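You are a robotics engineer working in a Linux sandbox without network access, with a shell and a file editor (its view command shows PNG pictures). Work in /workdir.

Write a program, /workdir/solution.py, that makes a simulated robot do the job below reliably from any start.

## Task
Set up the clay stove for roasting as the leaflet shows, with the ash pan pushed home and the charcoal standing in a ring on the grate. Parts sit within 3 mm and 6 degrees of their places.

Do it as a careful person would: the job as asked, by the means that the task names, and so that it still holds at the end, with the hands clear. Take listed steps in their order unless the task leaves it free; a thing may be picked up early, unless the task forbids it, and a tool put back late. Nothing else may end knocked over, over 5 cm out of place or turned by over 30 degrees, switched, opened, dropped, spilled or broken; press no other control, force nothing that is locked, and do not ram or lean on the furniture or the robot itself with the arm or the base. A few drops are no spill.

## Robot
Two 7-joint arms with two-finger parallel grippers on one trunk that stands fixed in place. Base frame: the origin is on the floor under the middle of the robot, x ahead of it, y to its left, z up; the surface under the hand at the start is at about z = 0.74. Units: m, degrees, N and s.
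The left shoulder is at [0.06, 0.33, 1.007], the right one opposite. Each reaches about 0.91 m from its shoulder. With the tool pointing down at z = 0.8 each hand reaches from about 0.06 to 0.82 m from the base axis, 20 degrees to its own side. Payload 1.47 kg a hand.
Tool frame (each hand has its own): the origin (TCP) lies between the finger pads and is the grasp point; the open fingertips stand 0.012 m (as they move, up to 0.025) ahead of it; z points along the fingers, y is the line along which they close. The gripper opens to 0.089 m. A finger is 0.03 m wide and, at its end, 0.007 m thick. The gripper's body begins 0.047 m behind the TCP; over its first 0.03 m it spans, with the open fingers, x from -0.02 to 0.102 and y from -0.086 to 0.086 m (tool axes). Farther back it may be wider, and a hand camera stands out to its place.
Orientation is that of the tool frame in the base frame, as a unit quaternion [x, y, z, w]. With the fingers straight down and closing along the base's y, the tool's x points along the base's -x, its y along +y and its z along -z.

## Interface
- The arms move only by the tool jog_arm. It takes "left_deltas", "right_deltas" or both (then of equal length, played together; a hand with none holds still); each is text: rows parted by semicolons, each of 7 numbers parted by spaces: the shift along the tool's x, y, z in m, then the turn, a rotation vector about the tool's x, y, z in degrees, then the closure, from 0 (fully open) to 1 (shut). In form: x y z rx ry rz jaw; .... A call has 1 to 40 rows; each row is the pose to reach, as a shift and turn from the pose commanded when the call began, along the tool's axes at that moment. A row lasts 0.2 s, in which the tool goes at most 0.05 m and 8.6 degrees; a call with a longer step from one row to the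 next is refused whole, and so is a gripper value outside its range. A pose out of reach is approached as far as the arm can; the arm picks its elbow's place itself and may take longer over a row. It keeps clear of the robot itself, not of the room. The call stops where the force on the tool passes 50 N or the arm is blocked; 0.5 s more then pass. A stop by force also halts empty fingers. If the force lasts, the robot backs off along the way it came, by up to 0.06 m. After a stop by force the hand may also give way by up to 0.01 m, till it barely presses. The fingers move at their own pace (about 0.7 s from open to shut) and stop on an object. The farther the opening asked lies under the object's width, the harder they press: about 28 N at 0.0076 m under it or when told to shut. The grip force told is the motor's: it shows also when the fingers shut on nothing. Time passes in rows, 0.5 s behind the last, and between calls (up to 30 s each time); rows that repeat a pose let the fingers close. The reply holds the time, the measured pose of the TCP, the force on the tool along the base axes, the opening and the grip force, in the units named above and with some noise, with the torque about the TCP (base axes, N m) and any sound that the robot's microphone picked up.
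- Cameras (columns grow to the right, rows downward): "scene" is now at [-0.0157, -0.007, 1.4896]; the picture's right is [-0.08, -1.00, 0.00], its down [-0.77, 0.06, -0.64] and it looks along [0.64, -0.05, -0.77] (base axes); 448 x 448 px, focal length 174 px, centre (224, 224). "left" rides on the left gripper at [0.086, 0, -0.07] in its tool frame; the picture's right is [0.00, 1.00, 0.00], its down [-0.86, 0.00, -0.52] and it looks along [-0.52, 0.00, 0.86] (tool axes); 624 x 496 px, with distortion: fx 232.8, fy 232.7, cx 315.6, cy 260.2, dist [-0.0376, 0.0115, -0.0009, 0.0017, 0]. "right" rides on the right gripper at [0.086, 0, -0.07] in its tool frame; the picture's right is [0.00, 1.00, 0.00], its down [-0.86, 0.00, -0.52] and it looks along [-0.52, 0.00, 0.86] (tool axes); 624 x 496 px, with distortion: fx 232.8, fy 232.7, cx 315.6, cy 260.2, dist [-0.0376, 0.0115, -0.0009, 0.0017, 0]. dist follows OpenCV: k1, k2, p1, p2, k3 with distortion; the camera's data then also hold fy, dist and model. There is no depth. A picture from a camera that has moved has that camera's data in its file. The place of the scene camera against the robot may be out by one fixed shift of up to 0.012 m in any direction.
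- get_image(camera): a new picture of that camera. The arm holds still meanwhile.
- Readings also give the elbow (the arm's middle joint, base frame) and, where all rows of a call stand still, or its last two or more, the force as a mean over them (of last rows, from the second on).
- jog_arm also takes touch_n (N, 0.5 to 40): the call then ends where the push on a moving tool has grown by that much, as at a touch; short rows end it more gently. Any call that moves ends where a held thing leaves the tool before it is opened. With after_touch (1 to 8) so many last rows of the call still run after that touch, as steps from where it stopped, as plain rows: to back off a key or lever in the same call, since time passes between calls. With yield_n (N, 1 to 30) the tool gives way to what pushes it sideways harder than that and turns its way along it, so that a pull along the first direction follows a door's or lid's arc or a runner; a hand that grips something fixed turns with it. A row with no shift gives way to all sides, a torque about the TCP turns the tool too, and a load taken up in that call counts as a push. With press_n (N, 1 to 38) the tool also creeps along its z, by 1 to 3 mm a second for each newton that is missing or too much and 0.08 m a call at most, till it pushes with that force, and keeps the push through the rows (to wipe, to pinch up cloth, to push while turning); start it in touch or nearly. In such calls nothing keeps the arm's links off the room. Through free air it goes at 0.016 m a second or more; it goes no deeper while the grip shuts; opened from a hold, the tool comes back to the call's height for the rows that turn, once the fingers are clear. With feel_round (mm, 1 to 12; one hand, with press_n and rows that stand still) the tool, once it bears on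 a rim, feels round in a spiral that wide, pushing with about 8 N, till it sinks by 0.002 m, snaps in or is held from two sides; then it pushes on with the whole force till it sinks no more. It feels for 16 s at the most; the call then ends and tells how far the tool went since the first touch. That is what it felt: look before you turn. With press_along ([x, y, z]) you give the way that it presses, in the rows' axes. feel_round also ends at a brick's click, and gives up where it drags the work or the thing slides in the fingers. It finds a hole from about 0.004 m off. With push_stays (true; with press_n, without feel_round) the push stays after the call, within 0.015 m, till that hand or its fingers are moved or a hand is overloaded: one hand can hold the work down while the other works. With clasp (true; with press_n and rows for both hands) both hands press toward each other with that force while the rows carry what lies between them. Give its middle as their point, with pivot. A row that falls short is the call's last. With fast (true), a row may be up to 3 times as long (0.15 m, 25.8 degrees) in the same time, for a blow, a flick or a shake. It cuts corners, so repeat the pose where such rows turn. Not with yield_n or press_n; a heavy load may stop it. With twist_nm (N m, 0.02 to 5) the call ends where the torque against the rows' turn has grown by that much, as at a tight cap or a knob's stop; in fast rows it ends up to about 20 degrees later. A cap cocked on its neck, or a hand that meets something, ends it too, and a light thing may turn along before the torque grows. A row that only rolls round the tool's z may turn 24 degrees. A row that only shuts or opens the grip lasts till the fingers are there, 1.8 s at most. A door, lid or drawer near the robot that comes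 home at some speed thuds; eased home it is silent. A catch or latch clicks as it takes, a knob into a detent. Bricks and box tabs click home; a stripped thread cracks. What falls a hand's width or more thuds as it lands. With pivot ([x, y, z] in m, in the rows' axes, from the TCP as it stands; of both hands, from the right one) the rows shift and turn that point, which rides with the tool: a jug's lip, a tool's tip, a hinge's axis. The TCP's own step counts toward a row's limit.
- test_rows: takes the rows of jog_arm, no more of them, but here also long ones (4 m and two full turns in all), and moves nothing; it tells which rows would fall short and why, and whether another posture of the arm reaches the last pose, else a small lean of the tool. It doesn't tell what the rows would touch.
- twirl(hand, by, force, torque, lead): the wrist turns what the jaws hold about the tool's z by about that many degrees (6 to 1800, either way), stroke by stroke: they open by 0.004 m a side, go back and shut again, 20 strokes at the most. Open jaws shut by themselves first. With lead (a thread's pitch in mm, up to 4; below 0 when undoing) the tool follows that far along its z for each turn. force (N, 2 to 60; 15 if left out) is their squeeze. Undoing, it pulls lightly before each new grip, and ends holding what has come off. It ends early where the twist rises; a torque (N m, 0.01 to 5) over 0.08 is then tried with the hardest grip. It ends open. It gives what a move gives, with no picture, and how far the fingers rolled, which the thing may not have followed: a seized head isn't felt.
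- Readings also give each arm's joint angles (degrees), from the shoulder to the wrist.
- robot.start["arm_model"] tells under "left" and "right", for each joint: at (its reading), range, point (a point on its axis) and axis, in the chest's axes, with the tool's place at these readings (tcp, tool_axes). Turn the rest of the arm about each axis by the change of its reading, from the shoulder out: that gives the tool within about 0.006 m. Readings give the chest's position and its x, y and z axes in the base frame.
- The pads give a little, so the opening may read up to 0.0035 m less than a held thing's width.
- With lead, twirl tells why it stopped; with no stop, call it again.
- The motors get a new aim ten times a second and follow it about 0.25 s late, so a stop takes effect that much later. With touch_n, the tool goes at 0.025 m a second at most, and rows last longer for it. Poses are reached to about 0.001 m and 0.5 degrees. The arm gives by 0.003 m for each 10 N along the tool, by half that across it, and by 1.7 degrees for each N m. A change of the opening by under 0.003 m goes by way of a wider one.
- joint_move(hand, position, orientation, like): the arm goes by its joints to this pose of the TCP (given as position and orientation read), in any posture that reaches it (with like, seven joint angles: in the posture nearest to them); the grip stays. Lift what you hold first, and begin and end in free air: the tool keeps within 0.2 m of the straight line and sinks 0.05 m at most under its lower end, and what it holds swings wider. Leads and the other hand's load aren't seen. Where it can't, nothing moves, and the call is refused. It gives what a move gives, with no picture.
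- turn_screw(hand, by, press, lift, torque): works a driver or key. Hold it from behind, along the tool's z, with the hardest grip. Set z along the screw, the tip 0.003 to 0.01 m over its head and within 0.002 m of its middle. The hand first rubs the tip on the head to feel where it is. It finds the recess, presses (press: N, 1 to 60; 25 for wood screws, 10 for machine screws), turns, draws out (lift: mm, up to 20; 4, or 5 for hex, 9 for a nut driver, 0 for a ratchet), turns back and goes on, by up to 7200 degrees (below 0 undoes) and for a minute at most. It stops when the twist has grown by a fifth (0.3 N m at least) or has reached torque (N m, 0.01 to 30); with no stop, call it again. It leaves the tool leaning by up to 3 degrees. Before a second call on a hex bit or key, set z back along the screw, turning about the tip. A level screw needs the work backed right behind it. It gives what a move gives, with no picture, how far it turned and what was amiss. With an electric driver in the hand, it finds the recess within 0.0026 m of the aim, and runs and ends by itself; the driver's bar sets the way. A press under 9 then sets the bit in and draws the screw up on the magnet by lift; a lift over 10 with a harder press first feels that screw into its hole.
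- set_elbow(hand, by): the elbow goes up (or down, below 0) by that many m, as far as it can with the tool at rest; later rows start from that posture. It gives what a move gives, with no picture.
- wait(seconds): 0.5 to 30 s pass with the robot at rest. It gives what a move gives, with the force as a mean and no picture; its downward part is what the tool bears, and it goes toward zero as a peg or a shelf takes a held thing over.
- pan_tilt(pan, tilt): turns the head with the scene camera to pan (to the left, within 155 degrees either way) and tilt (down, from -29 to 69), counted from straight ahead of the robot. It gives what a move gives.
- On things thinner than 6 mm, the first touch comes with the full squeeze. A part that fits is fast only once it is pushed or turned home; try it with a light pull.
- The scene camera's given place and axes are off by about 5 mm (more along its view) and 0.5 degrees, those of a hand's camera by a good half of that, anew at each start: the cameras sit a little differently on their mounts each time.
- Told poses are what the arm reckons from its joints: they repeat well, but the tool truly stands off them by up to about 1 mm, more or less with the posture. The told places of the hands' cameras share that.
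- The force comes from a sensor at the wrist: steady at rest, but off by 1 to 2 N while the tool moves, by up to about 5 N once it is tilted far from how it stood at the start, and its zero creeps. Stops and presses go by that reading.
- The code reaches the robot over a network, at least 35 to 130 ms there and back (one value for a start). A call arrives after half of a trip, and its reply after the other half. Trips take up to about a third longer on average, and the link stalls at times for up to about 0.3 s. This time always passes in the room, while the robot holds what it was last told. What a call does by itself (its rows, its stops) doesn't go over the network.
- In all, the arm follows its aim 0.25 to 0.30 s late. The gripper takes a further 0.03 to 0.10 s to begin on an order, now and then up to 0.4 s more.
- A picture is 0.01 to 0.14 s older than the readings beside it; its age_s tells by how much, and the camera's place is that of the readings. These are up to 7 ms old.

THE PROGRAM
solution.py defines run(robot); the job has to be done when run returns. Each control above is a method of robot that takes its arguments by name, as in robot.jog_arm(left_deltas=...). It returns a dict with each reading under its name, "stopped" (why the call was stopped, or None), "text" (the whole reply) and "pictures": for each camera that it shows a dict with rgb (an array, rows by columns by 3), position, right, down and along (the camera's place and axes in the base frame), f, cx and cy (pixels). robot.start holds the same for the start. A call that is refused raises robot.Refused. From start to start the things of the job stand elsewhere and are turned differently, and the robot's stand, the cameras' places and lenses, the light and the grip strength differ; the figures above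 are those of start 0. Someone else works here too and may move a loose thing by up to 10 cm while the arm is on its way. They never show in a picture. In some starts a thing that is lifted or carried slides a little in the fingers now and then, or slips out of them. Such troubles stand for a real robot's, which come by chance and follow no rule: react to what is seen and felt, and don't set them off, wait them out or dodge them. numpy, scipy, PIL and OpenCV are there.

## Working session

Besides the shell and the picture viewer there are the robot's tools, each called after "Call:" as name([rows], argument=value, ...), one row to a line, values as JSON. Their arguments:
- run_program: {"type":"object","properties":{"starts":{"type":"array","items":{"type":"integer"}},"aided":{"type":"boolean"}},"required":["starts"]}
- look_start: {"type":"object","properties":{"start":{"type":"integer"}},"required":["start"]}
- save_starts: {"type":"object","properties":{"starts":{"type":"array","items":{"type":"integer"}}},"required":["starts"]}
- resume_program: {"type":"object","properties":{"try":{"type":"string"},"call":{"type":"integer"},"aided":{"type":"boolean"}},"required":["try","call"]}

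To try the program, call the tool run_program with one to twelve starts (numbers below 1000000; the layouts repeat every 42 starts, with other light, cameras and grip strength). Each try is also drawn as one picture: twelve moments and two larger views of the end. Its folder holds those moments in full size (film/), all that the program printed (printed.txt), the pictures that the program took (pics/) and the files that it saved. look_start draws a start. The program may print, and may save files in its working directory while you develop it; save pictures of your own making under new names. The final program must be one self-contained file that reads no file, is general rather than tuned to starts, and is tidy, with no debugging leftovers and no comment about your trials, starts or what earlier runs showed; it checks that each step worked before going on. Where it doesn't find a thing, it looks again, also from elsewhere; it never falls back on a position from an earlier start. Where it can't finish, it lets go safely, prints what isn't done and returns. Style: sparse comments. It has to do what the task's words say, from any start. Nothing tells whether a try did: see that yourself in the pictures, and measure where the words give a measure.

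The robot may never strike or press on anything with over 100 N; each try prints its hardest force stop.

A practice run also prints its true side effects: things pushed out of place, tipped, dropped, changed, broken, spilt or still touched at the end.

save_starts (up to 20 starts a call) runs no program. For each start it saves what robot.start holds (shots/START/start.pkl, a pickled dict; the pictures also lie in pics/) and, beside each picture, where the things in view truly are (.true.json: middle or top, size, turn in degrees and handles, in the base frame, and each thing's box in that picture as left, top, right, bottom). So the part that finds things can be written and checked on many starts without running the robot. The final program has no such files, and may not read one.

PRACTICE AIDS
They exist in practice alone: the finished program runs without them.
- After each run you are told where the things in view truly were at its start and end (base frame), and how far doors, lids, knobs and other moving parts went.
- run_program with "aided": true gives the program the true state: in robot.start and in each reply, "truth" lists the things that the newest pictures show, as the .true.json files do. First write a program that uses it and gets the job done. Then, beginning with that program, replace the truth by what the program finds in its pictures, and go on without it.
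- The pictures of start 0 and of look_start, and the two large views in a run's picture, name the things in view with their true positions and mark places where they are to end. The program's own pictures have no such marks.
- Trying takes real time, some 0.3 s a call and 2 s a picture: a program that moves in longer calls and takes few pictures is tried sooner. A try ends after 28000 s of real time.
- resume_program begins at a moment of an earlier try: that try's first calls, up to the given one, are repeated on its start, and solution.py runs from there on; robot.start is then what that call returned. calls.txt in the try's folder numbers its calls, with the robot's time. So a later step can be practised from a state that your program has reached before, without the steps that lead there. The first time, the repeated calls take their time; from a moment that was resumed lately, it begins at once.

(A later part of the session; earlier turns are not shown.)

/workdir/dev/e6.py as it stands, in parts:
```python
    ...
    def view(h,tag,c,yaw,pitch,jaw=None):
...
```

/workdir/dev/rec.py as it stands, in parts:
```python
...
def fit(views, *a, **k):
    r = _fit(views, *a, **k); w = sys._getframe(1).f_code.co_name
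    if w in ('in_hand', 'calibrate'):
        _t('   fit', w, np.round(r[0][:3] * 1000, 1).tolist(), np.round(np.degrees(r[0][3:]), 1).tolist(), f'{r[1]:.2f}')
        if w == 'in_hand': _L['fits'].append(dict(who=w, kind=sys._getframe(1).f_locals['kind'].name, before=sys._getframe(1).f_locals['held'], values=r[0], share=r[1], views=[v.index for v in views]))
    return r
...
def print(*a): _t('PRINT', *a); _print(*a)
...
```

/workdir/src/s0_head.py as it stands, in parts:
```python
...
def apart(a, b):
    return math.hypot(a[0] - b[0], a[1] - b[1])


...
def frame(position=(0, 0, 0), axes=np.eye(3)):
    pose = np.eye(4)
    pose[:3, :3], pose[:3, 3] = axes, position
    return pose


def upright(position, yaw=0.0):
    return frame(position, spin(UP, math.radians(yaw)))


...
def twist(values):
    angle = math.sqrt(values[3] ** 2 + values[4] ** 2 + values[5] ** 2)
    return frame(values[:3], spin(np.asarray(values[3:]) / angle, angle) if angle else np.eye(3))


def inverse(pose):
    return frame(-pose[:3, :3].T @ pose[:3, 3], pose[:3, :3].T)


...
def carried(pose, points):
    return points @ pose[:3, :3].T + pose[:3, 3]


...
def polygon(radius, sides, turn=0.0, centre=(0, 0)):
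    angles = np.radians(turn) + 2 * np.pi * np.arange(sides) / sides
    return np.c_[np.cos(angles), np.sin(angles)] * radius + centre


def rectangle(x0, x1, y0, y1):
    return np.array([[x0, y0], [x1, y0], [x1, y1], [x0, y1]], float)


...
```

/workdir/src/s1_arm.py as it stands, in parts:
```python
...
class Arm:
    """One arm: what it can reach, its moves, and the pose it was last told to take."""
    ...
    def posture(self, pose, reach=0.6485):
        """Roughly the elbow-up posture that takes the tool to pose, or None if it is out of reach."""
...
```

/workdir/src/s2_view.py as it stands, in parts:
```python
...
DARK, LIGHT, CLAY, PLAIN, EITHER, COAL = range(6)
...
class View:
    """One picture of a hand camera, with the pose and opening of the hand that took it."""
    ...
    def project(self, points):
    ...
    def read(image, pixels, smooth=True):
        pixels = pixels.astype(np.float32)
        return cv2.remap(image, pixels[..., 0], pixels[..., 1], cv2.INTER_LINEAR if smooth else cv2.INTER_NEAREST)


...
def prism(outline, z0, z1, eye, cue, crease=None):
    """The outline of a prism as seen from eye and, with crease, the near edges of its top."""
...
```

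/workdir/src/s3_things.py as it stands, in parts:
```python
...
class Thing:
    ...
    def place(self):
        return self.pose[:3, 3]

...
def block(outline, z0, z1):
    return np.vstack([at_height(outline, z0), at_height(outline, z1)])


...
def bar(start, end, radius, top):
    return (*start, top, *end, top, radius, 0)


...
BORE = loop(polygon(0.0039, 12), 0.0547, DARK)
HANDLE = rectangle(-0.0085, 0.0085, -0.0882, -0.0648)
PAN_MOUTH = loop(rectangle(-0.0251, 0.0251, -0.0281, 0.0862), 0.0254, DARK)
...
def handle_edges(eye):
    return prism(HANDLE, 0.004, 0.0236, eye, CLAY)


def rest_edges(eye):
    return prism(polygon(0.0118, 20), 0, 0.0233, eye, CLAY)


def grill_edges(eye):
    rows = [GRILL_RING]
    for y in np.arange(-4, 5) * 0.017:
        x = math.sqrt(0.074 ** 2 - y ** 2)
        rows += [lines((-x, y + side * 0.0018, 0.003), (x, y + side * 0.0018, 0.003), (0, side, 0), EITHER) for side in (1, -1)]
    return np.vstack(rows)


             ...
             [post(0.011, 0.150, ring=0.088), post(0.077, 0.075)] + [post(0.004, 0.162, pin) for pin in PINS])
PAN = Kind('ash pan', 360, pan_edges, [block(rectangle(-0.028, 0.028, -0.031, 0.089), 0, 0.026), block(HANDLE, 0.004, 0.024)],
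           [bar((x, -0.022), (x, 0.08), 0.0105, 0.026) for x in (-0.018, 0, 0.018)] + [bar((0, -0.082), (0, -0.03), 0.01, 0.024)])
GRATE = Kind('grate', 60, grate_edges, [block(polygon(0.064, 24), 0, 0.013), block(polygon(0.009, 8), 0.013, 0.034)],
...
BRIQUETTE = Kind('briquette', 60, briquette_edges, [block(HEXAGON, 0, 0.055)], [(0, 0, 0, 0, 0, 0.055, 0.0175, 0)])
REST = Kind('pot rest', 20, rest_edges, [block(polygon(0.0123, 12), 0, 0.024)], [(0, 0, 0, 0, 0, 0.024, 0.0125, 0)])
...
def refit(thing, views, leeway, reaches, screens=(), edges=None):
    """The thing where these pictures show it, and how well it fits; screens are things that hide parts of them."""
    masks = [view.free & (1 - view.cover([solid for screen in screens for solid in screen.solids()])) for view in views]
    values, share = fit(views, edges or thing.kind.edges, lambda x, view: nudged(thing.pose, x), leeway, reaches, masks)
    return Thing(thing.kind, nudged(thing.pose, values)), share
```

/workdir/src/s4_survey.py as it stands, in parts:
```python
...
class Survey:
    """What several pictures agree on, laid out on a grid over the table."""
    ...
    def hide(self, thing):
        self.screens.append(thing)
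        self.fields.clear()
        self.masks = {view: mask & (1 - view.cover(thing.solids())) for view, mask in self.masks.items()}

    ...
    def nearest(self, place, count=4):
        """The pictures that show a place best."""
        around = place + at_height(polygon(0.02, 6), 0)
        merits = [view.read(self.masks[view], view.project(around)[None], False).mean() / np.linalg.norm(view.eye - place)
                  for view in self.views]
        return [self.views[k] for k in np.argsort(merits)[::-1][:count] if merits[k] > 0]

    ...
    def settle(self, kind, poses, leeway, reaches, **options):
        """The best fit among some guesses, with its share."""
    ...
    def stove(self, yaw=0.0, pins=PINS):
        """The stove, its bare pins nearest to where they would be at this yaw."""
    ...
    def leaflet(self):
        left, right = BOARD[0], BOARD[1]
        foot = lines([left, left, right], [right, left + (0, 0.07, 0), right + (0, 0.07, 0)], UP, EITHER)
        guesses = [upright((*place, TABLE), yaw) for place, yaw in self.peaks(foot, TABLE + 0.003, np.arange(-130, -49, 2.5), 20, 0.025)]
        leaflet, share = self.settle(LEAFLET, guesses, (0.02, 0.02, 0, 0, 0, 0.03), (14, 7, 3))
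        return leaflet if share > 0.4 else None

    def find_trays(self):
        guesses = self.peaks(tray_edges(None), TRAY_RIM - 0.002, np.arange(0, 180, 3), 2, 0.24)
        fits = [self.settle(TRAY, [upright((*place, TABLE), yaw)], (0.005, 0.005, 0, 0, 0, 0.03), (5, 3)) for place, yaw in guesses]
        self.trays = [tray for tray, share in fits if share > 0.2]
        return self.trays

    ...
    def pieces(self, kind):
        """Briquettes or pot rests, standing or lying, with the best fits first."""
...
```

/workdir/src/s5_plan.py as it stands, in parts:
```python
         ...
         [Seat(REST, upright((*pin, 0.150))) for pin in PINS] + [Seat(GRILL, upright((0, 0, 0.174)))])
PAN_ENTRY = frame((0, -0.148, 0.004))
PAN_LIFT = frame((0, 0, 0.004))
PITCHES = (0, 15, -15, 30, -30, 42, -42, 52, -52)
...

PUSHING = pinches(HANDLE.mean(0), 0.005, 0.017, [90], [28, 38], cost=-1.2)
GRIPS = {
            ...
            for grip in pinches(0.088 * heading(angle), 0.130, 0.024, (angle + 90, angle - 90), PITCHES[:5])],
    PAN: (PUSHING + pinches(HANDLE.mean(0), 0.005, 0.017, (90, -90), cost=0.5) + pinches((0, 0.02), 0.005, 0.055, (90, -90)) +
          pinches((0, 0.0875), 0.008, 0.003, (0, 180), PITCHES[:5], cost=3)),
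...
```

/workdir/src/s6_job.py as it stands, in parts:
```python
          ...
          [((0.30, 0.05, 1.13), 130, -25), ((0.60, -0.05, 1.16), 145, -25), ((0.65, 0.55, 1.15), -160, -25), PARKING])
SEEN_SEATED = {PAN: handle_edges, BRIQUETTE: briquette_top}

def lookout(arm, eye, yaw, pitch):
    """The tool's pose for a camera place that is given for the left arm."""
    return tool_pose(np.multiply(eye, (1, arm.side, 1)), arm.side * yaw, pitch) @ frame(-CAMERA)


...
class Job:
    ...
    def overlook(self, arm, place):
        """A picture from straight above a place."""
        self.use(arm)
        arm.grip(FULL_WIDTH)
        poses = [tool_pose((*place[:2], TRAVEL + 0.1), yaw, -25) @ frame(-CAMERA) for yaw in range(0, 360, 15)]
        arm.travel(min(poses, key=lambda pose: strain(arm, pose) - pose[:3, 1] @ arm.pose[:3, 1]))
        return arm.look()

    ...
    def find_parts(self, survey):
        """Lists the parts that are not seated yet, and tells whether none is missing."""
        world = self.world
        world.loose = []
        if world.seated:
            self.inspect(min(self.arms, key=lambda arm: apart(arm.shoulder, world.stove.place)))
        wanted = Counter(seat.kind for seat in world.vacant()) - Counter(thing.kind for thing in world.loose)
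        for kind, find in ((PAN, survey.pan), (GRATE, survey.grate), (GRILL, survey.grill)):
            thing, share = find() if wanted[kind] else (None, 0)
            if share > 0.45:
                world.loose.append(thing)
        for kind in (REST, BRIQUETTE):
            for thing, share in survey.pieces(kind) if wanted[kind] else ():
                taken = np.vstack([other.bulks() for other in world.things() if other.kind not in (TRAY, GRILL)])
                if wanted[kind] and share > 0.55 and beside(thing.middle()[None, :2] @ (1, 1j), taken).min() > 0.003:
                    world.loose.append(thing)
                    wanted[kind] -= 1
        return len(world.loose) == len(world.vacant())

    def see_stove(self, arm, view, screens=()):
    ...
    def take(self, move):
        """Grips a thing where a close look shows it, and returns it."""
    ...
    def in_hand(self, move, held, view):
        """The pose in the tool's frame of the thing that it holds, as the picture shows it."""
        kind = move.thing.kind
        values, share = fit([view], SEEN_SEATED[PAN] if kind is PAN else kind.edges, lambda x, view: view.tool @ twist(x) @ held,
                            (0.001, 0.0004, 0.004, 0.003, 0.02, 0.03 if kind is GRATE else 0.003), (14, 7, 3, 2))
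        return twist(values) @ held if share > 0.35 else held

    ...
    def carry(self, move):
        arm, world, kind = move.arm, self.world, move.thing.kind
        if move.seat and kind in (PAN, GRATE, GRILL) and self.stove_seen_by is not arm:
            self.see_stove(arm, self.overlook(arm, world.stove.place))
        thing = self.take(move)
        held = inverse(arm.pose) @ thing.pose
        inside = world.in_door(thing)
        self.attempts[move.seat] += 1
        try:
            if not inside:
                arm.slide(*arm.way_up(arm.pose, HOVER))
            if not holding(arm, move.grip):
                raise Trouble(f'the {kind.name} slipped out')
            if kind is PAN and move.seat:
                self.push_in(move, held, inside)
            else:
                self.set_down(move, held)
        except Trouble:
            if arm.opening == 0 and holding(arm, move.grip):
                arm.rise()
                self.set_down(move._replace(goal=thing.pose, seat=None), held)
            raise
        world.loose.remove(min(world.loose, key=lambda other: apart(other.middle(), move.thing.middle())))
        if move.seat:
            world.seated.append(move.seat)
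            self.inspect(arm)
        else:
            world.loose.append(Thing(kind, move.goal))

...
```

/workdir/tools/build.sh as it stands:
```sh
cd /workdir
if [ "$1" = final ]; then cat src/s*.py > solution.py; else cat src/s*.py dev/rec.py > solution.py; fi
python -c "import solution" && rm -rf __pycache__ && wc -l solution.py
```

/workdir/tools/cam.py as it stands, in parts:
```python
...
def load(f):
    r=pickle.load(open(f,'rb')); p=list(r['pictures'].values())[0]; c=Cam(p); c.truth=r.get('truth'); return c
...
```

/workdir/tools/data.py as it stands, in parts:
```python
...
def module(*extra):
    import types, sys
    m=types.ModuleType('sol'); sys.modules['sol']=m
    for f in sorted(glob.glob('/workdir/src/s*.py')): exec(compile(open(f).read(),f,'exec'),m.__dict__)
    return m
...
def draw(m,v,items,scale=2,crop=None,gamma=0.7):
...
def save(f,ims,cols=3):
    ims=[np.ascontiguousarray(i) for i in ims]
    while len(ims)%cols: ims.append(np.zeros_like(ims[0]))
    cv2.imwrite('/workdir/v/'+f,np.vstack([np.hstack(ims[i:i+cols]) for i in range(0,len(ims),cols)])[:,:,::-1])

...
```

```bash
cd /workdir && cat >> tools/data.py <<'E'

def logged(m,run):
    """views of a recorded run with the mounts that it found"""
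    path=glob.glob(f'/workdir/runs/{run}*/log.pkl')[0] if not os.path.exists(run) else run
    L=pickle.load(open(path,'rb')); V=[]
    for i,e in enumerate(L['views']):
        p=dict(e['pic']); p['rgb']=cv2.imdecode(p['rgb'],1)
        v=m.View(p,e['tool'],e['width'],L['mounts'][e['hand']]); v.hand=e['hand']; v.tag=e['tag']; v.truth=e['truth']; v.index=i; V.append(v)
    return L,V
def kindof(m,name): return {k.name:k for k in (m.STOVE,m.PAN,m.GRATE,m.BRIQUETTE,m.REST,m.GRILL,m.TRAY,m.LEAFLET)}[name]
E
cat > tools/show.py <<'E'
"""show.py out run scale cols idx[:x,y,r] ... : views with the fits drawn (green), crop in upright (rotated) coordinates"""
import sys; sys.path.insert(0,'/workdir/tools')
from data import *
m=module(); out,run,scale,cols=sys.argv[1],sys.argv[2],float(sys.argv[3]),int(sys.argv[4])
L,V=logged(m,run); ims=[]
for a in sys.argv[5:]:
    bare=a.endswith('b'); a=a.rstrip('b')
    i,*c=a.split(':'); v=V[int(i)]; items=[]
    for f in L['fits']:
        if f['views']==[v.index] and not bare:
            k=kindof(m,f['kind'])
            pose=v.tool@m.twist(f['values'])@f['before'] if f['who']=='in_hand' else f['after']
            e=k.edges
            if f['who']=='inspect': e=m.SEEN_SEATED.get(k,e)
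            items.append((e(m.carried(m.inverse(pose),v.eye)),pose,(0,255,0) if f['who']!='in_hand' else (0,255,255)))
    crop=None
    if c: x,y,r=map(float,c[0].split(',')); crop=(623-x,495-y,r)
    ims.append(draw(m,v,items,scale,crop))
save(out,ims,cols)
E
python tools/show.py a.png 012_start0 2.5 2 22:310,280,130 21:310,260,130; grep SURVEY runs/012_start0/trace.txt; grep -n "view 7[0-9]" runs/012_start0/trace.txt; awk '$1<=65' runs/012_start0/trace.txt | grep '#' | cut -c1-120
```

```text
  29.2 SURVEY False stov(0.625,-0.084,-90) tray(0.605,0.219,87) tray(0.622,-0.424,90) leaf(0.869,-0.398,-91) ash (0.669,0.133,-92) grat(0.694,0.260,28) gril(0.634,-0.421,65) pot (0.591,-0.255,1) pot (0.363,-0.347,-0) briq(0.541,0.194,-17) briq(0.779,0.014,24) briq(0.488,-0.078,10) briq(0.573,0.319,6) briq(0.612,0.448,38) briq(0.447,0.377,1)
  64.5 SURVEY True stov(0.625,-0.083,-90) tray(0.604,0.220,87) tray(0.623,-0.424,90) leaf(0.869,-0.398,-91) ash (0.669,0.133,-92) grat(0.694,0.260,27) gril(0.634,-0.420,64) pot (0.591,-0.253,2) pot (0.363,-0.346,-0) pot (0.439,-0.311,-1) briq(0.542,0.194,-17) briq(0.488,-0.076,14) briq(0.778,0.014,26) briq(0.573,0.319,8) briq(0.613,0.450,38) briq(0.447,0.377,0)
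 471.3 SURVEY True stov(0.625,-0.084,-90) tray(0.604,0.220,87) tray(0.623,-0.423,90) leaf(0.869,-0.398,-91) gril(0.634,-0.420,61) pot (0.363,-0.346,1) pot (0.439,-0.311,-1) pot (0.590,-0.253,0) briq(0.613,0.451,38) briq(0.481,0.426,-2)
476: 689.3    view 70 r inspect
491: 703.2    view 71 r take
498: 716.2    view 72 r set_down
506: 724.4    view 73 r inspect
522: 736.7    view 74 r take
529: 748.4    view 75 r set_down
537: 756.0    view 76 r inspect
   4.6    #1 travel r [0.2796, -0.4937, 1.0801] w 0.0887 F [-0.1, 0.3, 0.3] M [-0.02, -0.02, 0.01] j7 53.6 
   8.1    #2 travel l [0.3706, 0.1781, 1.0551] w 0.0887 F [0.1, 0.2, 0.1] M [-0.02, -0.01, 0.0] j7 -5.8 
  10.2    #4 travel l [0.6958, 0.0778, 1.0606] w 0.0887 F [0.0, -0.2, -0.1] M [0.02, -0.04, 0.02] j7 -0.4 
  12.5    #6 travel l [0.6913, 0.399, 1.0604] w 0.0887 F [0.0, 0.1, -0.2] M [0.0, -0.02, -0.01] j7 -9.3 
  15.4    #8 travel l [0.28, 0.4941, 1.0794] w 0.0887 F [0.0, 0.0, 0.0] M [0.0, 0.0, 0.01] j7 53.5 
  17.8    #10 travel r [0.3705, -0.1779, 1.0544] w 0.0887 F [-0.5, -0.7, -0.7] M [0.14, -0.1, 0.03] j7 -5.0 
  19.9    #12 travel r [0.6953, -0.0782, 1.0599] w 0.0887 F [-0.7, -0.5, -1.0] M [0.1, -0.17, 0.02] j7 -0.9 
  22.2    #14 travel r [0.6923, -0.3984, 1.0602] w 0.0887 F [-0.5, 0.4, -0.8] M [-0.05, -0.12, -0.01] j7 -8.9 
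  25.1    #16 travel r [0.2805, -0.4938, 1.0801] w 0.0887 F [-0.2, -0.1, 0.0] M [0.03, -0.04, 0.01] j7 53.5 
  29.2    #18 travel r [0.5908, -0.0495, 1.0256] w 0.0887 F [-0.4, 2.1, -0.3] M [-0.29, -0.06, -0.08] j7 85.4 
  44.9    #20 travel r [0.2802, -0.4944, 1.0797] w 0.0887 F [0.0, -0.2, 0.1] M [0.04, 0.0, 0.02] j7 53.3 
  47.1    #21 travel l [0.4493, 0.4086, 1.086] w 0.0887 F [-0.1, 0.2, -0.2] M [-0.01, 0.0, -0.01] j7 85.6 
  50.6    #23 travel l [0.3709, 0.1789, 1.0545] w 0.0887 F [0.0, 0.4, -0.1] M [-0.05, -0.02, -0.01] j7 -5.3 
  52.9    #25 travel l [0.6958, 0.0784, 1.0599] w 0.0887 F [0.1, 0.0, 0.2] M [0.0, 0.0, 0.0] j7 -0.7 
  54.4    #27 travel l [0.6915, 0.4012, 1.0605] w 0.0887 F [-0.4, -0.2, 0.0] M [0.04, -0.03, 0.01] j7 -9.3 
  56.5    #29 travel l [0.28, 0.494, 1.0798] w 0.0887 F [-0.2, 0.2, -0.1] M [-0.03, -0.02, 0.0] j7 53.1 
  58.6    #31 travel r [0.3712, -0.1781, 1.0549] w 0.0887 F [-0.5, -0.9, -0.7] M [0.16, -0.09, 0.04] j7 -5.2 
  60.7    #33 travel r [0.6957, -0.0781, 1.0599] w 0.0887 F [-0.5, -0.4, -1.2] M [0.1, -0.15, 0.02] j7 -0.7 
  62.4    #35 travel r [0.6917, -0.4008, 1.06] w 0.0887 F [-0.7, 0.4, -0.9] M [-0.04, -0.16, -0.02] j7 -9.1 
  64.5    #37 travel r [0.2797, -0.4941, 1.0806] w 0.0887 F [0.1, -0.1, 0.2] M [0.03, 0.01, 0.02] j7 53.3 
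```

View /workdir/v/a.png

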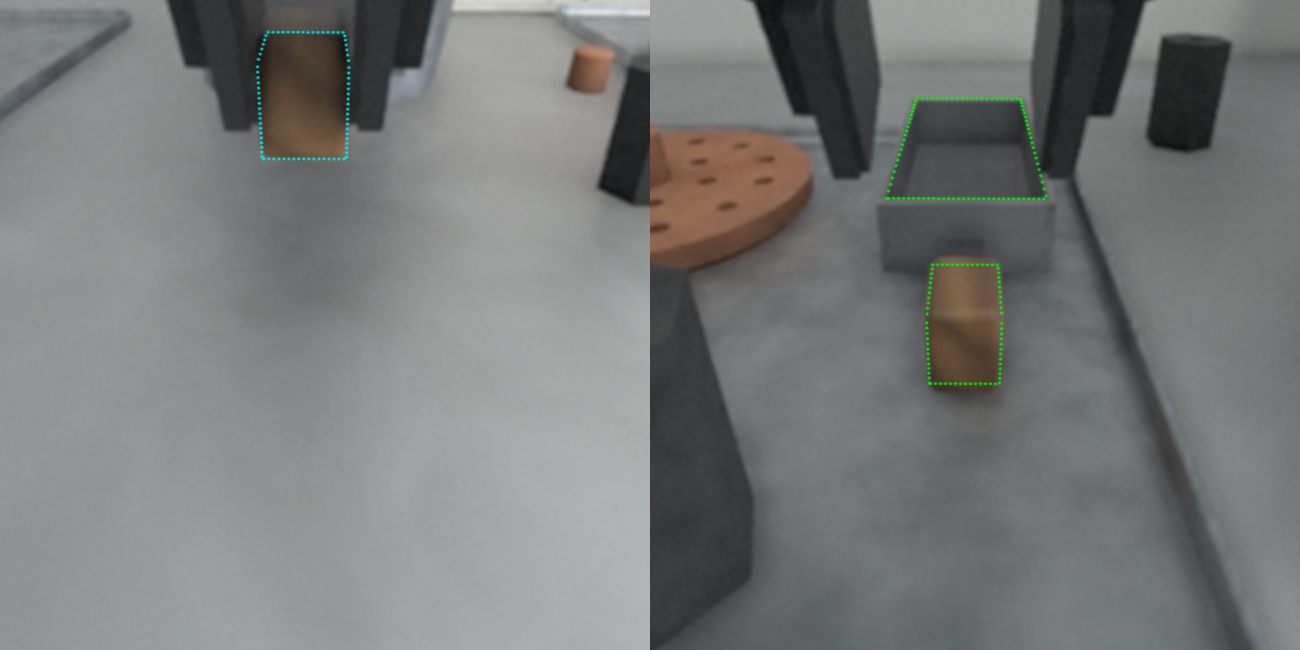

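```bash
cd /workdir && python tools/show.py b.png 012_start0 2.5 2 73:310,250,130 72:310,260,130
```

```text
(no output)
```

View /workdir/v/b.png

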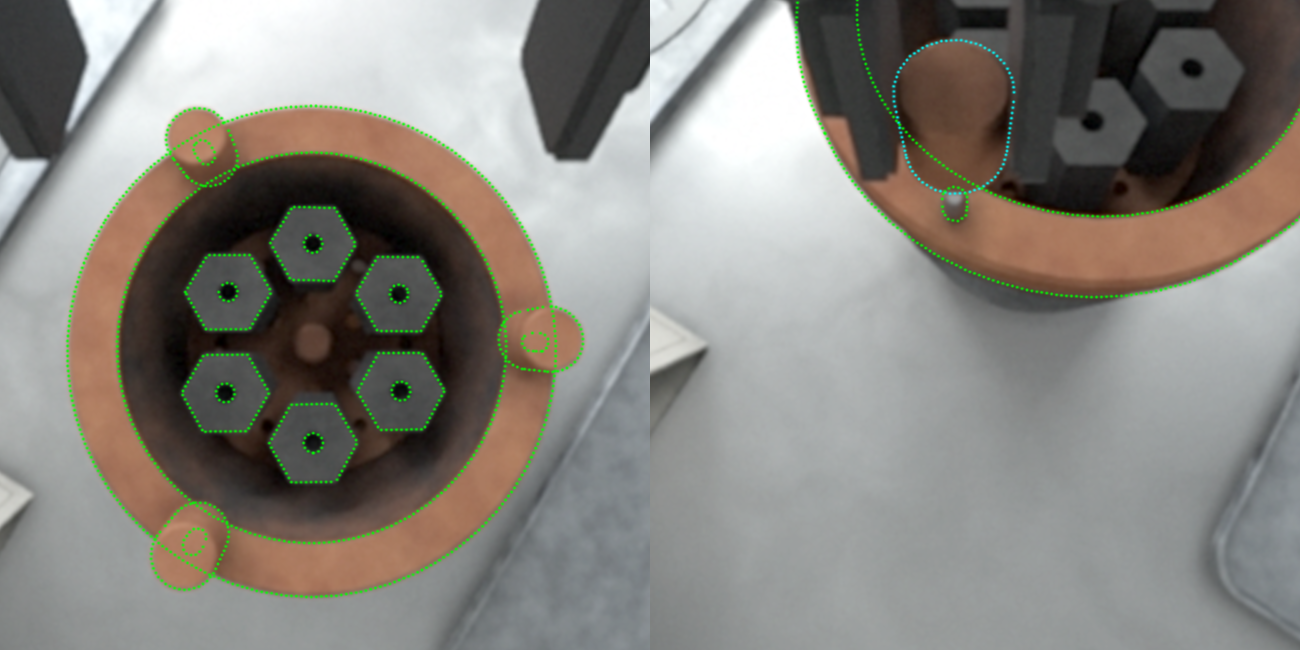

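```bash
cd /workdir && python tools/show.py a.png 012_start0 1.0 2 22b 23b && python tools/show.py c.png 012_start0 6 2 22:300,170,55b 21:300,275,55b
```

```text
(no output)
```

View /workdir/v/a.png

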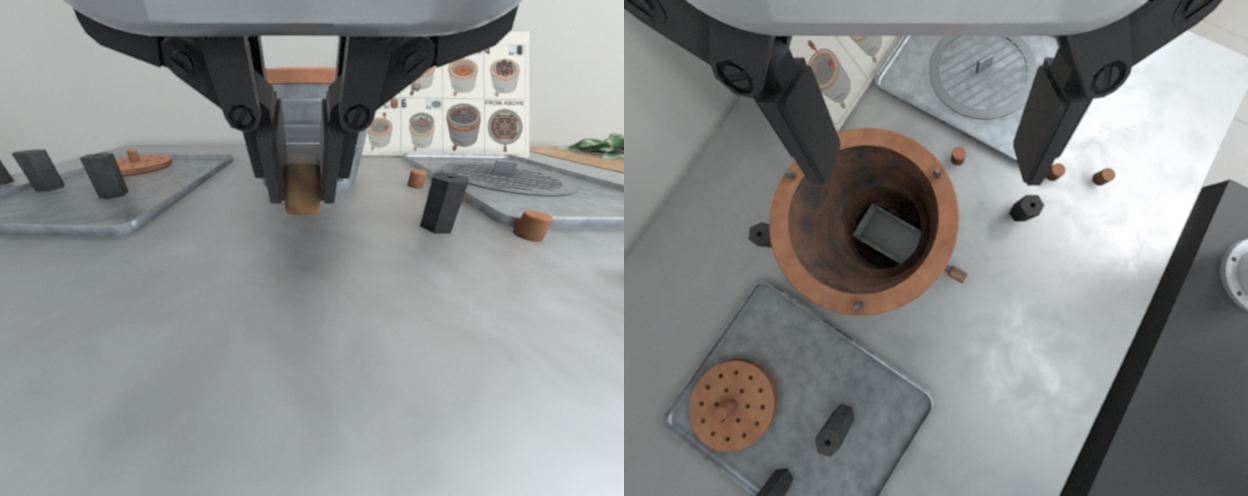

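View /workdir/v/c.png

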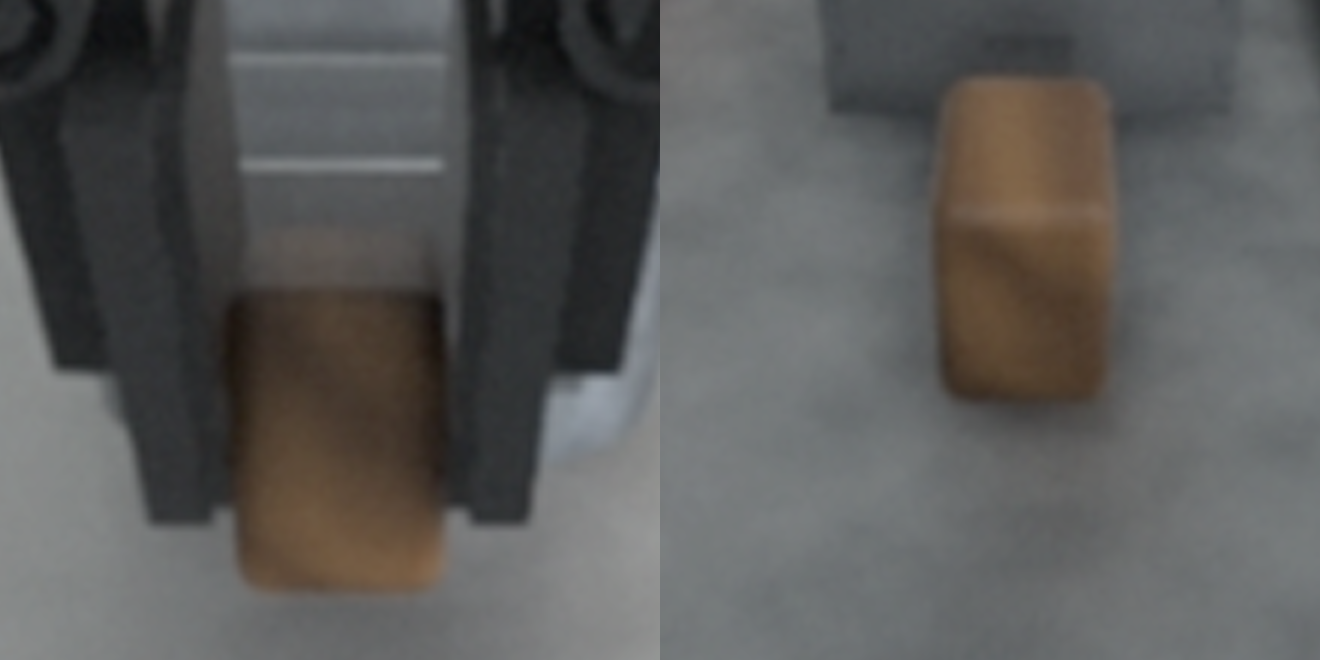

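```bash
cd /workdir && python - <<'E'
import sys; sys.path.insert(0,'tools')
from data import *
m=module(); L,V=logged(m,'012_start0')
f21=[f for f in L['fits'] if f['views']==[21]][0]; f22=[f for f in L['fits'] if f['views']==[22]][0]
p21,sh=m.refit(m.Thing(m.PAN,f21['after']),[V[21]],(0.004,0.004,0,0,0,.1),(3,2),edges=lambda e:m.PAN_MOUTH); print(sh,p21.place,p21.yaw,f21['after'][:3,3])
held=f22['before']@m.inverse(f21['after'])@p21.pose
for v,P in((V[21],p21.pose),(V[22],V[22].tool@held)):
    print('eye',m.carried(m.inverse(P),v.eye).round(4))
    for name,pt in dict(far=(0,-.0648,.0236),far2=(0,-.063,.024),crease=(0,-.0882,.0236),crease2=(0,-.089,.024),bot=(0,-.0882,.004),bot2=(0,-.0885,.003),bot3=(0,-.0885,.002),nearwall=(0,-.031,.026),nearin=(0,-.029,.026),farwall=(0,.089,.026),farin=(0,.087,.026)).items():
        q=v.project(m.carried(P,np.array(pt))); print('  ',name,(np.array([623,495])-q).round(1))
E
```

```text
1.0 [0.66949928 0.13097423 0.745     ] -93.13249501961504 [0.66949512 0.13071198 0.745     ]
eye [ 0.0031 -0.1938  0.1022]
   far [305.5 236.3]
   far2 [305.6 234.4]
   crease [304.7 257.9]
   crease2 [304.6 258.2]
   bot [304.9 284. ]
   bot2 [304.9 285.5]
   bot3 [304.9 286.7]
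   nearwall [306.4 210.8]
   nearin [306.5 209.7]
   farwall [308.1 168.8]
   farin [308.1 169.3]
eye [ 0.0045 -0.1928  0.0518]
   far [301.1 157.6]
   far2 [301.2 156.1]
   crease [299.4 169.3]
   crease2 [299.3 168.9]
   bot [300.1 209.1]
   bot2 [300.1 211.2]
   bot3 [300.1 213. ]
   nearwall [302.6 142.3]
   nearin [302.7 141.8]
   farwall [305.5 124.2]
   farin [305.4 124.3]
```

```bash
cd /workdir && python - <<'E'
import re
p='src/s3_things.py'; s=open(p).read()
s=s.replace("HANDLE = rectangle(-0.0085, 0.0085, -0.0882, -0.0648)","HANDLE = rectangle(-0.0087, 0.0087, -0.0885, -0.0637)")
s=s.replace("""    return prism(HANDLE, 0.004, 0.0236, eye, CLAY)
""","""    return prism(HANDLE, 0.0023, 0.0257, eye, CLAY)


def handle_end(eye):
    return prism(HANDLE.clip(max=(1, -0.088)), 0.0023, 0.0262, eye, CLAY)
""")
s=s.replace("""def grill_edges(eye):""","""def rest_top(eye):
    edges = rest_edges(eye)
    return edges[edges[:, 2] > 0.02]


def grill_edges(eye):""")
s=s.replace("block(HANDLE, 0.004, 0.024)","block(HANDLE, 0.002, 0.026)").replace("bar((0, -0.082), (0, -0.03), 0.01, 0.024)","bar((0, -0.082), (0, -0.03), 0.01, 0.026)")
open(p,'w').write(s)
p='src/s5_plan.py'; s=open(p).read()
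s=s.replace("0.005, 0.017, [90]","0.005, 0.018, [90]").replace("0.005, 0.017, (90, -90)","0.005, 0.018, (90, -90)")
s=s.replace("PAN_ENTRY = frame((0, -0.148, 0.004))","PAN_ENTRY = frame((0, -0.148, 0.003))").replace("PAN_LIFT = frame((0, 0, 0.004))","PAN_LIFT = frame((0, 0, 0.003))")
open(p,'w').write(s)
p='src/s6_job.py'; s=open(p).read()
s=s.replace("SEEN_SEATED = {PAN: handle_edges, BRIQUETTE: briquette_top}","SEEN_SEATED = {PAN: handle_edges, BRIQUETTE: briquette_top, REST: rest_top}")
s=s.replace("SEEN_SEATED[PAN] if kind is PAN else kind.edges","handle_end if kind is PAN else kind.edges")
s=s.replace("""            self.see_stove(arm, self.overlook(arm, world.stove.place))
        thing = self.take(move)""","""            local = inverse(world.stove.pose) @ move.goal
            self.see_stove(arm, self.overlook(arm, world.stove.place))
            move = move._replace(goal=world.stove.pose @ local)
        thing = self.take(move)""")
open(p,'w').write(s)
E
python - <<'E'
import sys,time; sys.path.insert(0,'/workdir/tools')
from data import *
m=module(); L,V=logged(m,'012_start0')
f22=[f for f in L['fits'] if f['views']==[22]][0]; held=f22['before']
print(m.fit([V[22]],m.handle_end,lambda x,view:view.tool@m.twist(x)@held,(0.001,0.0004,0.004,0.003,0.02,0.003),(14,7,3,2)))
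for f in L['fits']:
    if f['who']=='inspect' and f['kind'] in('pot rest','ash pan') or f['who']=='take' and f['kind']=='ash pan':
        k=kindof(m,f['kind']); t,sh=m.refit(m.Thing(k,f['before']),[V[f['views'][0]]],(0.004,0.004,0,0,0,0 if f['who']=='inspect' else .1),(6,3,2),edges=m.SEEN_SEATED[k] if f['who']=='inspect' else None)
        print(f['who'],f['kind'],(m.inverse(f['before'])@t.pose)[:2,3].round(4),t.place.round(4),round(t.yaw,1),round(sh,2))
t=time.time()
S=m.Survey(V[:10]); st=S.stove(); S.hide(st); print(time.time()-t); lf=S.leaflet(); S.hide(lf); print(time.time()-t); S.find_trays(); print(time.time()-t)
for th,sh in S.pieces(m.REST): print(th.place.round(3),th.lying,round(sh,2))
print(time.time()-t)
import mock
E
sed -n 1,40p tools/mock.py
```

```text
(array([-7.45762428e-05,  5.64514785e-05,  1.43377759e-03, -8.45974285e-05,
       -2.39143553e-03,  5.53093765e-05]), 0.8086495652357509)
take ash pan [0.0025 0.    ] [0.6693 0.1308 0.745 ] -92.8 0.92
inspect ash pan [-0.0025 -0.0006] [ 0.575  -0.0816  0.754 ] -90.1 0.54
inspect pot rest [-0.0013  0.0003] [ 0.5812 -0.1583  0.89  ] -90.2 0.94
inspect pot rest [-0.0011  0.0003] [ 0.581  -0.1583  0.89  ] -90.1 1.0
inspect pot rest [ 0.0013 -0.0001] [ 0.5808 -0.0091  0.89  ] -90.1 0.95
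inspect pot rest [-0.0013  0.0004] [ 0.5811 -0.1582  0.89  ] -90.2 0.94
inspect pot rest [ 0.0016 -0.0003] [ 0.5808 -0.0095  0.89  ] -90.2 1.0
inspect pot rest [ 0.0004 -0.0016] [ 0.7105 -0.0845  0.89  ] -90.2 1.0
0.5486297607421875
2.398585319519043
4.326186895370483
[ 0.591 -0.255  0.74 ] False 0.78
[ 0.363 -0.347  0.74 ] False 0.66
[0.582 0.137 0.757] True 0.57
[ 0.438 -0.312  0.74 ] False 0.53
[0.643 0.249 0.757] True 0.35
[0.733 0.228 0.757] True 0.32
[0.712 0.21  0.757] True 0.31
[0.696 0.199 0.757] True 0.3
[0.746 0.271 0.745] False 0.27
[0.746 0.248 0.745] False 0.26
5.413467884063721
import sys; sys.path.insert(0,'/workdir/tools')
from data import *
import time,types,math
m=module()
L=pickle.load(open('/workdir/dev/layouts.pkl','rb'))
KINDS={'clay stove':m.STOVE,'ash pan':m.PAN,'clay grate':m.GRATE,'charcoal briquette':m.BRIQUETTE,'pot rest':m.REST,'round grill':m.GRILL,'charcoal tray':m.TRAY,'grill tray':m.TRAY}
st=pickle.load(open('/workdir/shots/0/start.pkl','rb')); rb=types.SimpleNamespace(start=st)
def build(k,rng=None):
    W=m.World([m.Arm(rb,'left'),m.Arm(rb,'right')])
    for t in L[k]:
        if t['name'] not in KINDS: continue
        th=m.Thing(KINDS[t['name']],tpose(m,t))
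        if th.kind is m.STOVE: W.stove=th
        elif th.kind is m.TRAY: W.fixtures.append(th)
        else: W.loose.append(th)
        if t['name']=='grill tray': W.fixtures.append(m.Thing(m.LEAFLET,m.upright((0.875 if t['centre'][0]<.644 else .925,t['centre'][1]+.02,.74),-90)))
    for kind,n in((m.BRIQUETTE,6),(m.REST,3)):
        while sum(t.kind is kind for t in W.loose)<n:
            for d in np.arange(.18,.3,.01):
                th=m.Thing(kind,m.upright(W.stove.place+d*m.heading(m.bearing(W.stove.place)),0))
                if m.gaps(th.solids()[0]+(0,0,.004),m.Scene(W.things()).bulks).min()>.005: break
            W.loose.append(th)
    return W
def pitch(P): return round(math.degrees(math.acos(min(1,-P[2,2]))))
def play(W,verbose=False):
    out=[]; s0=W.stove; worst=0
    for i in range(40):
        if not W.vacant(): break
        t=time.time(); mv=W.next_move(); worst=max(worst,time.time()-t)
        if mv is None: out.append('STUCK-'+W.vacant()[0].kind.name); break
        c={m.STOVE:'S',m.PAN:'P',m.GRATE:'G',m.BRIQUETTE:'B',m.REST:'R',m.GRILL:'L'}[mv.thing.kind]
        p=pitch(mv.thing.pose@mv.grip.pose)
        out.append((c if mv.seat or c=='S' else '~'+c.lower())+mv.arm.name[0]+(str(p) if p else ''))
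        if verbose: print(out[-1],np.round(mv.thing.place[:2],3),round(mv.thing.yaw),'->',np.round(mv.goal[:2,3],3),round(m.yaw_of(mv.goal)),round(mv.cost,1),round(time.time()-t,1))
        if c=='S': W.stove=m.Thing(m.STOVE,m.blend(W.stove.pose,mv.goal,.96)); continue
        W.loose.remove(min(W.loose,key=lambda t:m.apart(t.middle(),mv.thing.middle())))
        if mv.seat: W.seated.append(mv.seat)
        else: W.loose.append(m.Thing(mv.thing.kind,mv.goal))
    return f"{m.apart(s0.place,W.stove.place)*100:.0f}cm {m.wrap(W.stove.yaw-s0.yaw):.0f}d {worst:.0f}s "+' '.join(out)
if __name__=='__main__':
```

```bash
cd /workdir && python - <<'E'
import sys,time; sys.path.insert(0,'/workdir/tools')
from mock import *
a=m.Arm(rb,'left')
for R in m.ROUNDS:
    for pl in R:
        P=m.lookout(a,*pl); po=a.posture(P); print(pl,P[:3,3].round(3),None if po is None else (po.joints.round(0),round(po.stretch,3)))
for yaw in range(-60,61,15):
    po=a.posture(m.lookout(a,(0.40,0.10,1.13),yaw,0)); print(yaw,None if po is None else (po.joints.round(0),round(po.stretch,3)))
L,V=logged(m,'012_start0')
f=[f for f in L['fits'] if f['views']==[73] and f['kind']=='pot rest']
ims=[]
for g in f:
    q=V[73].project(g['before'][:3,3]+(0,0,.012))
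    ims.append(draw(m,V[73],[(m.rest_edges(m.carried(m.inverse(g['before']),V[73].eye)),g['before'],(0,255,0))],8,(q[0],q[1],27)))
save('a.png',ims,3)
E
```

```text
((0.42, 0.15, 1.15), 150, -20) [0.371 0.178 1.055] (array([ 24., -43.,   0., 145.,   0.,  58.,  -4.]), 0.317)
((0.74, 0.06, 1.16), 158, -25) [0.695 0.078 1.06 ] (array([22., 22.,  0., 82.,  0., 51., -0.]), 0.566)
((0.74, 0.4, 1.16), 180, -25) [0.692 0.4   1.06 ] (array([-8., 12.,  0., 96.,  0., 48., -7.]), 0.524)
((0.28, 0.58, 1.15), -90, 0) [0.28  0.494 1.08 ] (array([-37., -40.,   0., 133.,   0.,  87.,  53.]), 0.376)
((0.45, 0.48, 1.17), -90, -10) [0.45  0.407 1.086] (array([ -3., -17.,   0., 116.,   0.,  80.,  77.]), 0.449)
((0.45, 0.22, 1.13), -10, 0) [0.535 0.205 1.06 ] None
((0.82, 0.2, 1.16), 170, -30) [0.781 0.207 1.056] (array([10., 30.,  0., 73.,  0., 47., -0.]), 0.587)
((0.28, 0.58, 1.15), -90, 0) [0.28  0.494 1.08 ] (array([-37., -40.,   0., 133.,   0.,  87.,  53.]), 0.376)
((0.3, 0.05, 1.13), 130, -25) [0.269 0.087 1.03 ] (array([ 49., -53.,   0., 157.,   0.,  52.,  -1.]), 0.26)
((0.6, -0.05, 1.16), 145, -25) [ 0.56  -0.022  1.06 ] (array([ 35.,   7.,   0., 102.,   0.,  46.,   0.]), 0.502)
((0.65, 0.55, 1.15), -160, -25) [0.605 0.533 1.05 ] (array([-21.,   2.,   0., 110.,   0.,  43.,  -1.]), 0.471)
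((0.28, 0.58, 1.15), -90, 0) [0.28  0.494 1.08 ] (array([-37., -40.,   0., 133.,   0.,  87.,  53.]), 0.376)
-60 (array([ 38.,   2.,   0.,  99.,   0.,  79., 158.]), 0.511)
-45 (array([ 36.,   3.,   0.,  98.,   0.,  79., 171.]), 0.515)
-30 None
-15 (array([  31.,    3.,    0.,   99.,    0.,   79., -164.]), 0.513)
0 (array([  28.,    1.,    0.,  101.,    0.,   79., -152.]), 0.506)
15 (array([  26.,   -2.,    0.,  104.,    0.,   78., -139.]), 0.496)
30 (array([  24.,   -5.,    0.,  107.,    0.,   78., -126.]), 0.483)
45 (array([  23.,   -9.,    0.,  111.,    0.,   78., -112.]), 0.468)
60 (array([ 22., -13.,   0., 115.,   0.,  78., -98.]), 0.451)
```

View /workdir/v/a.png

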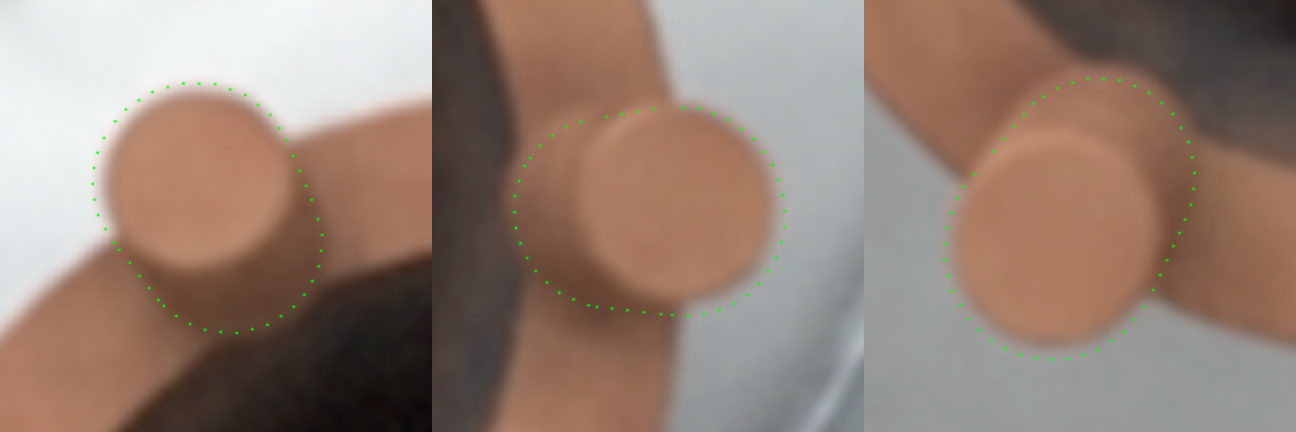

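```bash
cd /workdir && python - <<'E'
import sys,time; sys.path.insert(0,'/workdir/tools')
from mock import *
L,V=logged(m,'012_start0')
def model(r0,r1,h,top=False):
    def e(eye):
        E=m.prism(m.polygon(r0,20),0,h,eye,m.CLAY)
        for k in (0,3): E[:,k:k+2]*=1+(r1/r0-1)*E[:,k+2:k+3]/h
        return E[E[:,2]>.02] if top else E
    return e
S=m.Survey(V[:10]); st=S.stove(); S.hide(st)
for r0,r1,h in [(.0118,.0118,.0233),(.0125,.011,.0235),(.012,.0105,.0235),(.012,.011,.0235),(.0125,.0105,.0235),(.0125,.0105,.024),(.0125,.010,.024),(.013,.0105,.024)]:
    out=[]
    for f in L['fits']:
        if f['kind']!='pot rest': continue
        v=V[f['views'][0]]
        if f['who']=='in_hand':
            x,sh=m.fit([v],model(r0,r1,h),lambda x,view:view.tool@m.twist(x)@f['before'],(0.001,0.0004,0.004,0.003,0.02,0.003),(14,7,3,2)); out.append(f'H{x[0]*1e3:.1f},{x[2]*1e3:.1f}:{sh:.2f}')
        elif f['who']=='take':
            t,sh=m.refit(m.Thing(m.REST,f['before']),[v],(0.004,0.004,0,0,0,0),(6,3,2),edges=model(r0,r1,h)); out.append(f'T{sh:.2f}')
        elif v.index==73:
            t,sh=m.refit(m.Thing(m.REST,f['before']),[v],(0.004,0.004,0,0,0,0),(6,3,2),edges=model(r0,r1,h,True)); out.append(f'I{m.apart(t.place,f["before"][:3,3])*1e3:.1f}:{sh:.2f}')
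    for p in ((.591,-.255),(.363,-.347),(.438,-.312)):
        out.append('S%.2f'%S.settle(m.REST,[m.upright((*p,.74))],m.LOOSE,(6,3,2),edges=model(r0,r1,h))[1])
    print(r0,r1,h,*out)
ims=[]
for v in S.nearest(np.array([.438,-.312,.752]),4):
    P=m.upright((.438,-.312,.74)); q=v.project(P[:3,3]+(0,0,.012)); print(v.index,v.grain)
    ims.append(draw(m,v,[(m.rest_edges(m.carried(m.inverse(P),v.eye)),P,(0,255,0))],7,(q[0],q[1],22)))
save('a.png',ims,4)
E
```

```text
0.0118 0.0118 0.0233 T1.00 H-0.4,0.9:0.61 T0.67 H0.3,-1.1:0.69 T1.00 H0.2,-0.5:0.66 I1.4:0.94 I1.7:1.00 I1.7:1.00 S0.78 S0.67 S0.53
0.0125 0.011 0.0235 T1.00 H-0.3,0.4:0.53 T0.67 H-0.0,-1.5:0.67 T1.00 H-0.0,-1.1:0.67 I0.7:1.00 I1.1:1.00 I0.9:1.00 S0.80 S0.64 S0.59
0.012 0.0105 0.0235 T0.88 H-0.3,-0.0:0.63 T0.92 H0.4,-2.5:0.66 T0.96 H0.4,-2.0:0.65 I0.4:1.00 I0.9:1.00 I0.6:0.94 S0.88 S0.71 S0.77
0.012 0.011 0.0235 T1.00 H-0.5,0.5:0.64 T0.84 H0.3,-1.8:0.66 T1.00 H0.2,-1.3:0.67 I0.7:1.00 I1.1:1.00 I0.9:1.00 S0.86 S0.67 S0.61
0.0125 0.0105 0.0235 T0.94 H-0.5,0.2:0.63 T0.81 H0.2,-2.2:0.66 T0.98 H0.1,-1.8:0.67 I0.4:1.00 I0.9:1.00 I0.6:0.94 S0.82 S0.65 S0.68
0.0125 0.0105 0.024 T0.96 H-0.2,0.4:0.49 T0.73 H0.1,-1.7:0.66 T0.98 H-0.0,-1.2:0.69 I0.4:1.00 I0.9:1.00 I0.8:0.94 S0.81 S0.68 S0.68
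0.0125 0.01 0.024 T0.81 H-0.5,0.1:0.63 T0.82 H0.2,-2.4:0.68 T0.87 H0.1,-2.0:0.68 I0.6:1.00 I1.0:0.93 I0.5:0.94 S0.83 S0.68 S0.67
0.013 0.0105 0.024 T0.91 H0.1,0.1:0.49 T0.66 H-0.4,-1.3:0.67 T0.96 H-0.4,-0.9:0.69 I0.4:1.00 I0.9:1.00 I0.8:0.94 S0.77 S0.63 S0.65
6 [1.2148378  0.66447824 0.879237  ]
9 [1.151017  0.6647411 0.8716753]
1 [1.1525505 0.685235  0.8623627]
8 [1.9377697 0.8189626 1.2244594]
```

```bash
cd /workdir && python - <<'E'
p='src/s3_things.py'; s=open(p).read()
s=s.replace("""    return prism(polygon(0.0118, 20), 0, 0.0233, eye, CLAY)
""","""    edges = prism(polygon(0.012, 20), 0, 0.0236, eye, CLAY)
    edges[:, [0, 1, 3, 4]] *= 1 - 4.6 * edges[:, [2, 2, 5, 5]]
    return edges
""")
open(p,'w').write(s)
p='src/s6_job.py'; s=open(p).read()
s=s.replace("((0.45, 0.22, 1.13), -10, 0)","((0.48, 0.12, 1.14), 90, -10)")
s=s.replace("share > 0.55 and beside","share > 0.5 and beside")
open(p,'w').write(s)
E
bash tools/build.sh
```

```text
1624 solution.py
```

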